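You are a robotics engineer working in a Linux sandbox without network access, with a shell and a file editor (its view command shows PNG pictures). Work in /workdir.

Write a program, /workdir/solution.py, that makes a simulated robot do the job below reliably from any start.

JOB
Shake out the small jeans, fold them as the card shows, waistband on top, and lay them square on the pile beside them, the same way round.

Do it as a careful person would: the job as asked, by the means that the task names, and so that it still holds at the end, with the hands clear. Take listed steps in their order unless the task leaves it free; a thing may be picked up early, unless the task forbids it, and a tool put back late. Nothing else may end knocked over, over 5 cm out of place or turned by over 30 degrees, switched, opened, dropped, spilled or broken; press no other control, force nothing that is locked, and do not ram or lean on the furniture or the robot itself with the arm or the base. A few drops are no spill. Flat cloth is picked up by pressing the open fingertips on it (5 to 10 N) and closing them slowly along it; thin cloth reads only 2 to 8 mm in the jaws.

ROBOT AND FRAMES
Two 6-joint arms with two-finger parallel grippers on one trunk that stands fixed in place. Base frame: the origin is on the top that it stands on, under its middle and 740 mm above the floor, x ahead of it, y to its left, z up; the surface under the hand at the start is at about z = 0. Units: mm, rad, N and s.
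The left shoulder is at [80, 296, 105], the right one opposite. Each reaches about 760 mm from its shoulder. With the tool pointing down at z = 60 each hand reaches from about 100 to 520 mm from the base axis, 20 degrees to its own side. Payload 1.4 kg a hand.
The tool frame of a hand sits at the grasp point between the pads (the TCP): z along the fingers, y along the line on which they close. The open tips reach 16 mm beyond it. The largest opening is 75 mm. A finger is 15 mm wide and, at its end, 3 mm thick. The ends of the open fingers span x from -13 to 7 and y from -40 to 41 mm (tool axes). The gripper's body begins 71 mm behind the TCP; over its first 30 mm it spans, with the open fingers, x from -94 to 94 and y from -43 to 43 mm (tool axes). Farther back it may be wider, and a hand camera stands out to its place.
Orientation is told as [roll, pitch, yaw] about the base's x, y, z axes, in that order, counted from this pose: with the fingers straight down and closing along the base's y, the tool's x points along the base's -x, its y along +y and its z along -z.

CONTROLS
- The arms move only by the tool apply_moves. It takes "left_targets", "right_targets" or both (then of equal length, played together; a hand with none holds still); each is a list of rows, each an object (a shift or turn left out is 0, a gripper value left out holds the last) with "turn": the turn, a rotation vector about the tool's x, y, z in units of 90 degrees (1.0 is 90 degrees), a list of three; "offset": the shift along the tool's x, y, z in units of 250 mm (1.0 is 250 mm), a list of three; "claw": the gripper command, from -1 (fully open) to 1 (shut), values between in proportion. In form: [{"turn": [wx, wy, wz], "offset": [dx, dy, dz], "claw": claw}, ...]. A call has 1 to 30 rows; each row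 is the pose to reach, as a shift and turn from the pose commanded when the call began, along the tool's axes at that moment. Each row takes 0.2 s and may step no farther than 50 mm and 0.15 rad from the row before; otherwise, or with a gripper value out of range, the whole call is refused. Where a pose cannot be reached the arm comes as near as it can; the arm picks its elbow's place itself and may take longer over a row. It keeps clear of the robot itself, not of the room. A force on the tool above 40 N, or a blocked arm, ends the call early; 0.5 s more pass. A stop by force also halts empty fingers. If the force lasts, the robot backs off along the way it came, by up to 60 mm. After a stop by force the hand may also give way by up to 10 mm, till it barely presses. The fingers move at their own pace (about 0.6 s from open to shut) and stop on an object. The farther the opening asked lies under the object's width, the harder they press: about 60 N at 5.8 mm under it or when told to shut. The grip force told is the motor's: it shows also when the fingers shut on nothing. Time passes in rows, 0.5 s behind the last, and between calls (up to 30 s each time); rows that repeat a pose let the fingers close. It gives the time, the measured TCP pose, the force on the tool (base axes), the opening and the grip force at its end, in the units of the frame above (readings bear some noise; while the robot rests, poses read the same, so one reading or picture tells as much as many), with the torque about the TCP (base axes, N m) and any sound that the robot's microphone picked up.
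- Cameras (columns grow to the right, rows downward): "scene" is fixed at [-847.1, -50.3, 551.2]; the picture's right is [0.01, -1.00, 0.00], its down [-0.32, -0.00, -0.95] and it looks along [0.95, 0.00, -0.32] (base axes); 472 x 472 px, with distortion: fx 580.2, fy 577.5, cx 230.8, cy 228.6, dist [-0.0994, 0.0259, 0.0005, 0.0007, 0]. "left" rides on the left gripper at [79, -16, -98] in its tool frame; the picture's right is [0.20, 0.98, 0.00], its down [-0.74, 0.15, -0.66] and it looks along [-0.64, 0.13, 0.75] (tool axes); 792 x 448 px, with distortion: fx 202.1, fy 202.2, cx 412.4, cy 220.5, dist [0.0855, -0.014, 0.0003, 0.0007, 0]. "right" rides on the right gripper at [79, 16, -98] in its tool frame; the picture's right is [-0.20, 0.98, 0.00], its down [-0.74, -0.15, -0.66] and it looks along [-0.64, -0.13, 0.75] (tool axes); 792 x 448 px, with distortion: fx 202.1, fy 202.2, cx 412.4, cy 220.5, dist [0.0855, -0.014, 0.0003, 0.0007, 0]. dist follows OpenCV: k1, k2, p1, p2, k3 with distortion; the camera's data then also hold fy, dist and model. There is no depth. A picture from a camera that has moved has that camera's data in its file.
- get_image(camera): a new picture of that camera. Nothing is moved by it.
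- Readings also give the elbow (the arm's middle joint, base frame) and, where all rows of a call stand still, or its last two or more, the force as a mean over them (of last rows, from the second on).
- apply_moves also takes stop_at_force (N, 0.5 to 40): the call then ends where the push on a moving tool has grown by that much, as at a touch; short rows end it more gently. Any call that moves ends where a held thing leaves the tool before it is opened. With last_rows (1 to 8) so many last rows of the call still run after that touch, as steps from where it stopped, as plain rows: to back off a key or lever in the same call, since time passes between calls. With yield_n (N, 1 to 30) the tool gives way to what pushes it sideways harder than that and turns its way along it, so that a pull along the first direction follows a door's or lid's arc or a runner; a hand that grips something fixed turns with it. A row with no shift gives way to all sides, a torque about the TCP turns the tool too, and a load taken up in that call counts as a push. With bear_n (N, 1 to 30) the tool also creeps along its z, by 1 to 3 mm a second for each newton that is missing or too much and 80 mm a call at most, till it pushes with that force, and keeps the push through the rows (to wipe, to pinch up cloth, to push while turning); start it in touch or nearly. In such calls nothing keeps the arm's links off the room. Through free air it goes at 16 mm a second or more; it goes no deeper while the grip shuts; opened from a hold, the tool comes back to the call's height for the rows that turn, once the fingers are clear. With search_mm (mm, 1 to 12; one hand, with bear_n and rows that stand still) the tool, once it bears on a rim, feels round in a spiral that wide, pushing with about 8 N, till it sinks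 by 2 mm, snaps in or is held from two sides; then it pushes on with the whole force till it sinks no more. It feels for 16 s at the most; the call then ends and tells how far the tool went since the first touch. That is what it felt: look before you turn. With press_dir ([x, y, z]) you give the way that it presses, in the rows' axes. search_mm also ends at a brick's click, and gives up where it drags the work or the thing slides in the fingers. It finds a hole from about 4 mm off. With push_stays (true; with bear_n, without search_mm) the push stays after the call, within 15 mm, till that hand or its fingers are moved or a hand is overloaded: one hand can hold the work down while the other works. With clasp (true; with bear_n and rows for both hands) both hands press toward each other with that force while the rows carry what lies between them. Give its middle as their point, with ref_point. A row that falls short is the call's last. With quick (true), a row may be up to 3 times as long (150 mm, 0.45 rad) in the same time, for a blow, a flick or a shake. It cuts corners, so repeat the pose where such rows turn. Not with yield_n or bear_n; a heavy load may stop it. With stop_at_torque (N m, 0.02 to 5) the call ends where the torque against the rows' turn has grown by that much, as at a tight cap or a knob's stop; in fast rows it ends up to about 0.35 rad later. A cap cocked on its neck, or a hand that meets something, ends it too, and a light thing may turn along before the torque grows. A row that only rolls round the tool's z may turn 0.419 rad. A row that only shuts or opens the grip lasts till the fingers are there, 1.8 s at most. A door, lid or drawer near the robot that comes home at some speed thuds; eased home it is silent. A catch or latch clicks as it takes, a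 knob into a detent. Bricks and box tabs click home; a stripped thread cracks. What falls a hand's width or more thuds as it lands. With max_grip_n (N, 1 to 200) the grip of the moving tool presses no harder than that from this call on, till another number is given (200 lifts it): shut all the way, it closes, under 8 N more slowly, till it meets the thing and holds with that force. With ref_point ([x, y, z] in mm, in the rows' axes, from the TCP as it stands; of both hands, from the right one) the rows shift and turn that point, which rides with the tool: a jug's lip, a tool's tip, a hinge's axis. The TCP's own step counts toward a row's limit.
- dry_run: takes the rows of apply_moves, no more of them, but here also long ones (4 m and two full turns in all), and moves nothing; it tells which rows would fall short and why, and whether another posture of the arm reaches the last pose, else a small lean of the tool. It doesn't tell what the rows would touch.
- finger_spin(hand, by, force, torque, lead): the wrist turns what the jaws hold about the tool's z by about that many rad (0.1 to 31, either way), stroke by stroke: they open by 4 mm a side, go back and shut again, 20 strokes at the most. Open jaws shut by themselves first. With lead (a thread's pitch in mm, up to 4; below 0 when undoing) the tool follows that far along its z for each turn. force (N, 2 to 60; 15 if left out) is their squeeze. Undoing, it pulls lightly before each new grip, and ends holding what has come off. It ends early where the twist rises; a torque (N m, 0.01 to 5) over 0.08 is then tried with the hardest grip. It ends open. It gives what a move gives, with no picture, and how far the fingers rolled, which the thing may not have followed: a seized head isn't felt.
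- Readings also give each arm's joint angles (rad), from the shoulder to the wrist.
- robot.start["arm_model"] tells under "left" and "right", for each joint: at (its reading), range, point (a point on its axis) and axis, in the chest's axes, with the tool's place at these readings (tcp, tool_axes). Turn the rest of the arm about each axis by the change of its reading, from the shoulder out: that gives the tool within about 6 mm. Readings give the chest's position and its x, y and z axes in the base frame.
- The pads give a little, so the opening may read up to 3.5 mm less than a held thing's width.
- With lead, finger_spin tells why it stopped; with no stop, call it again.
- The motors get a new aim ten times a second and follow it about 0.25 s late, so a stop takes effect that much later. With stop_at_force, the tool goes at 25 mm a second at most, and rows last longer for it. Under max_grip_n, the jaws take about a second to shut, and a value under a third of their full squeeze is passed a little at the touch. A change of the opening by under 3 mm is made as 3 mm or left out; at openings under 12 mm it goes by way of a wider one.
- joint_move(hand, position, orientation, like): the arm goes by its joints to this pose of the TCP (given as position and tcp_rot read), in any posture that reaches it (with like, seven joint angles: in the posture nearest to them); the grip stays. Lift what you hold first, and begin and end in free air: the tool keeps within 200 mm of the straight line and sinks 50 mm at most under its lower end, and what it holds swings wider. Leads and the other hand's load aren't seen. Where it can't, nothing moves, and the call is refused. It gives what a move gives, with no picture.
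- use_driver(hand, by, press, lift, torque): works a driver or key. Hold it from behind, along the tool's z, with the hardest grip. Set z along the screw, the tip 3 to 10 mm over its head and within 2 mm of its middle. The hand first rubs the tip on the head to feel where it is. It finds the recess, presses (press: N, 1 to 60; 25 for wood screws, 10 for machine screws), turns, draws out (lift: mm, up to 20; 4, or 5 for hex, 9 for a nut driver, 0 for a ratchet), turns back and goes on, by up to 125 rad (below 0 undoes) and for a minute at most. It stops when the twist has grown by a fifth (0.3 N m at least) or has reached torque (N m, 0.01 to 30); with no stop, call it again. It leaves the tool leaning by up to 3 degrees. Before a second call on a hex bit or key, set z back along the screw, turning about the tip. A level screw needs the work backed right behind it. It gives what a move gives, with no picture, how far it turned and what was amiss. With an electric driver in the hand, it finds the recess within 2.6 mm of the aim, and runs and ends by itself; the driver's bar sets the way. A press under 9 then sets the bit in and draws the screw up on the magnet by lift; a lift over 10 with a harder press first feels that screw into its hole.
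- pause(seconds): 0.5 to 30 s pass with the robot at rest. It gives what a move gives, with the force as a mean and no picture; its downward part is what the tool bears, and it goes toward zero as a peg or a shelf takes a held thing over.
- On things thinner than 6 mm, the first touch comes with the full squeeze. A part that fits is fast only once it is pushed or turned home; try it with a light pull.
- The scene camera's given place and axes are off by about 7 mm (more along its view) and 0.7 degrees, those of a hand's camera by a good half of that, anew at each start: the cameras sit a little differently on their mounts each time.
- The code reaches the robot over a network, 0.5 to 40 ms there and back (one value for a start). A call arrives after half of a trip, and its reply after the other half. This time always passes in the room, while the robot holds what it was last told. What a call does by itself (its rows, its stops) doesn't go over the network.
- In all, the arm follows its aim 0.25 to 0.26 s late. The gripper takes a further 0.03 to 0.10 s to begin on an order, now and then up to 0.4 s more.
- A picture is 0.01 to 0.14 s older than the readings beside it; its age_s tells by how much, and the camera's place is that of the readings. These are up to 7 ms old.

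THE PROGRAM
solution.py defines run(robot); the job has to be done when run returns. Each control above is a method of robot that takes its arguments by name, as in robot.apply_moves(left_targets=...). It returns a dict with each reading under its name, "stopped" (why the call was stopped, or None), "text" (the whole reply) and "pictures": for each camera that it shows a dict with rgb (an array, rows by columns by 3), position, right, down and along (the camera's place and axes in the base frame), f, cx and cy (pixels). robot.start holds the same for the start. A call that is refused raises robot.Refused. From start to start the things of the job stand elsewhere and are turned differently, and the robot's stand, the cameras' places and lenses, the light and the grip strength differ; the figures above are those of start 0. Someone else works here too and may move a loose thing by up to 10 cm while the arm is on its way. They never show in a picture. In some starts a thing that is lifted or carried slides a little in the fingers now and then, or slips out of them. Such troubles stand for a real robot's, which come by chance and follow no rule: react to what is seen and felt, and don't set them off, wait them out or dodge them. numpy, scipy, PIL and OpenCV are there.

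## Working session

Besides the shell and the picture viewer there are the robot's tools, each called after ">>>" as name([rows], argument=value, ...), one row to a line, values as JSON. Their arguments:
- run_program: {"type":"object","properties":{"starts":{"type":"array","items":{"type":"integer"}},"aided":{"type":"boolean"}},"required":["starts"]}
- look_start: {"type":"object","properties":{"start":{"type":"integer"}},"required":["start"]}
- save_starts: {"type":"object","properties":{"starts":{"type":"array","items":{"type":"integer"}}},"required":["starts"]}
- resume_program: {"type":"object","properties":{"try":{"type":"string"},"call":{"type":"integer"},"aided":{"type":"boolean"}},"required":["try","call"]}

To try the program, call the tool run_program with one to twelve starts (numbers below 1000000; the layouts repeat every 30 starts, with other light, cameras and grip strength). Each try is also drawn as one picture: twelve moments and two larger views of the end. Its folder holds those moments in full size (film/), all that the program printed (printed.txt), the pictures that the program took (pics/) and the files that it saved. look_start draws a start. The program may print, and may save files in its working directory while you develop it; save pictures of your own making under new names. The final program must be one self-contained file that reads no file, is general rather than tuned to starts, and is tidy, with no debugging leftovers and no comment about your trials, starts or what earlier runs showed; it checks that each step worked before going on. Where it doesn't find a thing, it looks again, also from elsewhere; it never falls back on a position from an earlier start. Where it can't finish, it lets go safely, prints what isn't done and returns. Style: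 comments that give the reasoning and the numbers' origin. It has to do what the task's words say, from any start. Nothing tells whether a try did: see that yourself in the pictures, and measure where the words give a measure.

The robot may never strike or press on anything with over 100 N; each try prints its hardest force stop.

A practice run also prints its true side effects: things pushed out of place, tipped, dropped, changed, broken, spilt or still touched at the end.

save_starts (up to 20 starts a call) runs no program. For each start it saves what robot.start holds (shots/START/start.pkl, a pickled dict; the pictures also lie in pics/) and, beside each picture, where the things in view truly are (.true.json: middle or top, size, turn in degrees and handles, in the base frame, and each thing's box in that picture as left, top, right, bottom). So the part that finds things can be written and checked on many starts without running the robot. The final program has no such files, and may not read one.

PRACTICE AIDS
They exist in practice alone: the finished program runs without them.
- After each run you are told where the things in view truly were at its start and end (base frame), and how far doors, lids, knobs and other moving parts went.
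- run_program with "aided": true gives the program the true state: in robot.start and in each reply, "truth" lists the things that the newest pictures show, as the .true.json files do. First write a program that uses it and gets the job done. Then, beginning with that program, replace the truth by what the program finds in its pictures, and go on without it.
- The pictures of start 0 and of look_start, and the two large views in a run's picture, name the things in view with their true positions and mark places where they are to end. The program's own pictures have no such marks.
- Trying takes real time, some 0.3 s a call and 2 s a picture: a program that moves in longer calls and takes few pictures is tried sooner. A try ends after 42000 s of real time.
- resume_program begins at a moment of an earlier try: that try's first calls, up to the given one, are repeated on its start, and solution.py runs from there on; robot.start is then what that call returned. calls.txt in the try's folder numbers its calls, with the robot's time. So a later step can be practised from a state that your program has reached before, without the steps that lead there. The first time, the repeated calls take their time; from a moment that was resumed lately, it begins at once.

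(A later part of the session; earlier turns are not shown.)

View /workdir/tmp/a.png

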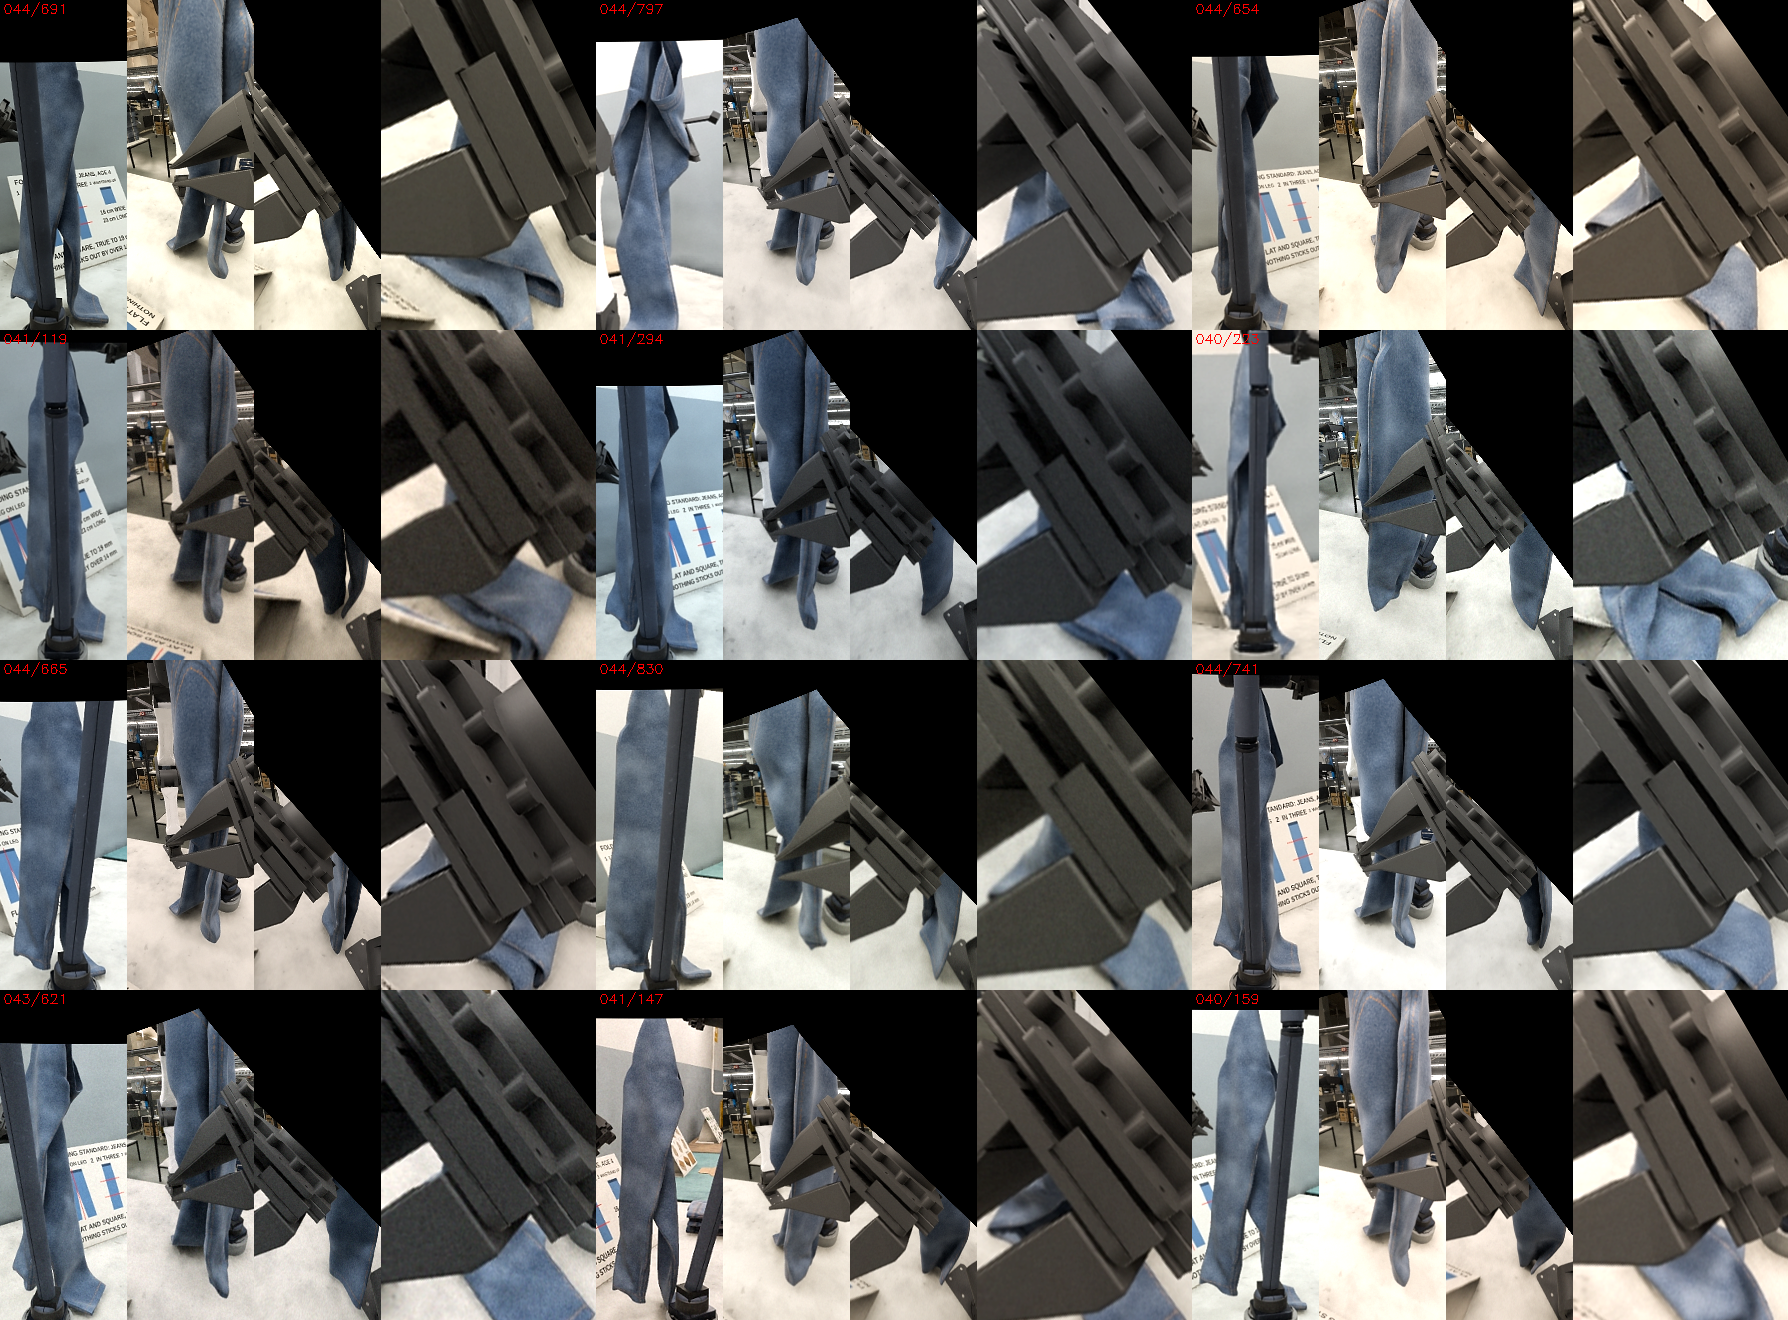

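```bash
cd /workdir; cat dev/c9.py dev/c10.py dev/x16.py; sed -n '/^def find_band/,/^# ---/p' fin/e_find.py
```

```text
# landing error regression
exec(open('/workdir/dev/an.py').read())
D=[]
for run in sys.argv[1:]:
  for st in starts(run):
    T=Try(run,st); P=T.pile; e=T.find('inspect',0,'right'); f=T.find('lay_on_pile.look_at_jeans',-1); s=T.find('lay_on_pile.pinch+shut',-1)
    if e is None or (run=='040' and st//30%2==0): continue
    b=T.pic(e); b['cast']=Chart(T.pic(T.rec[1]),0.).cast; got=find_packet(T.room,b); band=T.frame('find_band'); legs=T.frame('find_legs'); seen=T.frame('find_pile')
    spot=band.moved(35,0,180); m=marks(f)
    ch=Chart(T.pic(f),20.); pts=max(loose_cloth(T.room,ch),key=len); x,y=spot.of(pts)
    ac=np.arange(-55,56,10); al=np.arange(-170,10,10)
    fold=-np.degrees(np.polyfit(ac,[x[abs(y-k)<3].min() for k in ac],1)[0]); fly=np.degrees(np.polyfit(al,[y[abs(x-k)<3].min() for k in al],1)[0]); seam=np.degrees(np.polyfit(al,[y[abs(x-k)<3].max() for k in al],1)[0])
    h=T.find('lay_on_pile+f',0); l=T.find('lay_on_pile+f',1)
    lean=np.degrees(np.arcsin(s['turn'][2,0])); lean2=np.degrees(np.arcsin(h['turn'][2,0]))
    D.append(np.r_[int(run),st,P.of(got.origin),np.degrees(got.angle-P.angle),P.of(e['truth']['centre']),P.of(seen.origin),np.degrees(seen.angle-P.angle),spot.of(f['truth']['centre'])[1]-spot.of(s['tip'])[1],spot.of(s['tip']),fold,fly,seam,np.degrees(legs.angle-band.angle+np.pi)%360-180,lean,lean2,s['width'],P.of(l['tip']),-x.min(),spot.of(m[4])[1]])
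D=np.array(D); D=D[D[:,4].argsort()]; np.save('/workdir/tmp/land.npy',D)
N='run st x y yaw cx cy sx sy sa dcom tx ty fold fly seam legs lean lea2 w ex ey len neck'.split()
print(''.join('%5s'%n for n in N))
for d in D: print(''.join('%5.0f'%k for k in d))
for n,v in (('mean',D.mean(0)),('sd',D.std(0))): print('%10s'%n+''.join('%5.0f'%k if abs(k)>20 else '%5.1f'%k for k in v[2:]))
for i in (2,3,4): print('%10s'%N[i]+''.join('%5.1f'%k for k in np.corrcoef(D.T)[i,2:]))
exec(open('/workdir/dev/an.py').read())
import itertools
D=np.load('/workdir/tmp/land.npy'); N='run st x y yaw cx cy sx sy sa dcom tx ty fold fly seam legs lean lea2 w ex ey len neck'.split()
X=[]
for d in D:
    T=Try('%03d'%d[0],int(d[1])); P=T.pile; h=T.find('lay_on_pile+f',0); l=T.find('lay_on_pile+f',1); fr=T.find('lay_on_pile+free',-1); e=T.find('inspect',0,'right'); s=T.find('lay_on_pile.pinch+shut',-1); f=T.find('lay_on_pile.look_at_jeans',-1)
    spot=T.frame('find_band').moved(35,0,180)
    ba=lambda r,F:(lambda v:-np.degrees(np.arctan2(v@F.x,-v@F.y)))(marks(r)[4]-np.mean(marks(r)[2:4],0))*-1
    bm=lambda r:(marks(r)[4]+np.mean(marks(r)[2:4],0))/2
    X.append([P.of(h['tip'])[1],P.of(h['truth']['centre'])[1],P.of(np.mean(marks(h)[:2],0))[1],ba(f,spot),ba(s,spot),ba(h,P),ba(l,P),ba(e,P),*P.of(bm(l)),*P.of(bm(fr)),*P.of(bm(e)),P.of(l['truth']['centre'])[1],P.of(fr['truth']['centre'])[1],np.degrees(spot.angle-TABLE.angle)%360,P.of(bm(e))[0]-(d[22]+35)/2,spot.of(s['truth']['centre'])[1]-spot.of(f['truth']['centre'])[1],T.arms['right'].bias[3]*57,T.arms['right'].bias[4]*57,T.arms['right'].bias[5]*57])
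N+='hty hcy hhem ba0 bas bah bal bae blx bly bfx bfy bex bey lcy fcy ang mid dcs b3 b4 b5'.split(); D=np.c_[D,X]
C=np.corrcoef(D.T)
for i,n in enumerate(N[2:],2): print('%5s %6.1f %5.1f | yaw %5.2f cy %5.2f mid %5.2f'%(n,D[:,i].mean(),D[:,i].std(),C[4,i],C[6,i],C[N.index('mid'),i]),end='\n' if i%2 else '     ')
def best(t,F,k):
    y=D[:,N.index(t)]; R=[]
    for c in itertools.combinations(F,k):
        A=np.c_[D[:,[N.index(n) for n in c]],np.ones(len(D))]; w=np.linalg.lstsq(A,y,rcond=None)[0]; R.append((round((y-A@w).std(),2),c,np.round(w,2).tolist()))
    print(t,round(y.std(),2),sorted(R)[:2])
F='sx sy sa tx ty fold fly seam legs lea2 w len neck hty ang ba0'.split()
for t in('yaw','cy','mid'):
    for k in (1,2,3): best(t,F,k)
best('yaw',F+['hcy','hhem','bah','dcom'],2); best('cy',F+['hcy','hhem','bah','dcom'],2)


wrap(Arm,'squeeze',lambda r,a,w:(log('SQ',a.side,w,a.width),snap('sq','left','right') if a.side=='right' else None)[3:] or None)
LEFT_OUT = [(70, 24, -18, -55), (74, 58, -12, -58), (78, 72, 30, -58), (120, 0, 75, -48)]
if N%2: LAY_BAND = [(238, 124, 77, 90, -12, -92), (236, 98, 55, 90, -16, -92), (237, 64, 43, 90, -22, -90), (237, 86, 28, 90, -32, -90)]
def after_run(): log('END',REC[-1]['truth'])
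_inspect=inspect
def inspect(a):
    try: _inspect(a)
    except Trouble as t: print(t)
def fold_waist_back(arm, legs, trim):
    way = arm.plan([flat(legs, *k) for k in FOLD_BACK] + [flat(legs, *k, 3, 1.5) for k in LAY_BAND])
    arm.follow(way[:4], 32, (trim, 0.4 * trim))
    arm.follow(way[4:], 16, (0.4 * trim, 0.3 * trim))
    t=REC[-1]['truth']
    if t and legs.of(np.array(t['neck']))[1]-legs.of(np.mean(t['own_corners'][2:],0))[1]<84:
        log('RETRY')
        arm.follow(arm.plan([flat(legs,*k,3,1.5) for k in ((237,86,55,90,-22,-90),(240,40,55,90,-24,-90),(237,60,38,90,-26,-90),(237,86,28,90,-32,-90))]),16,(.3*trim,.3*trim))
    check_hold(arm)
    let_go(arm, arm.plan(backing_off(arm.here)), 26)
def find_band(chart, points, towards_fold):
    """Axes where the edge of the band, laid back on the legs, crosses their middle line; x points at the fold."""
    middle, long, _ = box(points)
    middle = middle.moved(0, 0, 180 * (middle.x @ towards_fold < 0))
    near = length(Chart.POINTS - middle.origin) < 110
    cells, blue = Chart.POINTS[near], chart.blue[near]

    def blueness(line):
        x, y = line.of(cells)
        return blue[(abs(x) < 7) & (abs(y - 10) < 28)].mean()

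    # Its two rows of yellow stitches, 20 mm inside the edge, make the least blue stripe across the cloth.
    lines = [middle.moved(x, 0, turn) for x in range(-50, 70, 2) for turn in range(-15, 16, 5)]
    scores = [blueness(line) for line in lines]
    if long < 2 * FOLDED_LENGTH and min(scores) < np.median(scores) - 0.05:
        edge = Frame(lines[np.argmin(scores)].origin, middle.angle).moved(-20, 0)
        middle, long, _ = outline(points[edge.of(points)[0] > 0], edge)
        return middle.moved(middle.of(edge.origin)[0], 0)


def changed(before, after, place):
    """The share of the table round a place that one chart shows bare and the other well inside the cloth."""
    both = before.seen & after.seen & (length(Chart.POINTS - place) < 150)
    wide, now = (ndimage.binary_dilation(chart.denim | ~chart.seen, iterations=6) for chart in (before, after))
    return (both & ((after.denim & ~wide) | (before.denim & ~now))).sum() / (both.sum() + 1)
```

```bash
cd /workdir; ls; wc -l fin/*
```

```text
__pycache__
dev
fin
pics
runs
shots
solution.py
start0
tmp
  190 fin/a_arms.py
  167 fin/b_plan.py
  126 fin/c_move.py
  192 fin/d_cam.py
  176 fin/e_find.py
   83 fin/f_grip.py
  492 fin/g_steps.py
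 1426 total
```

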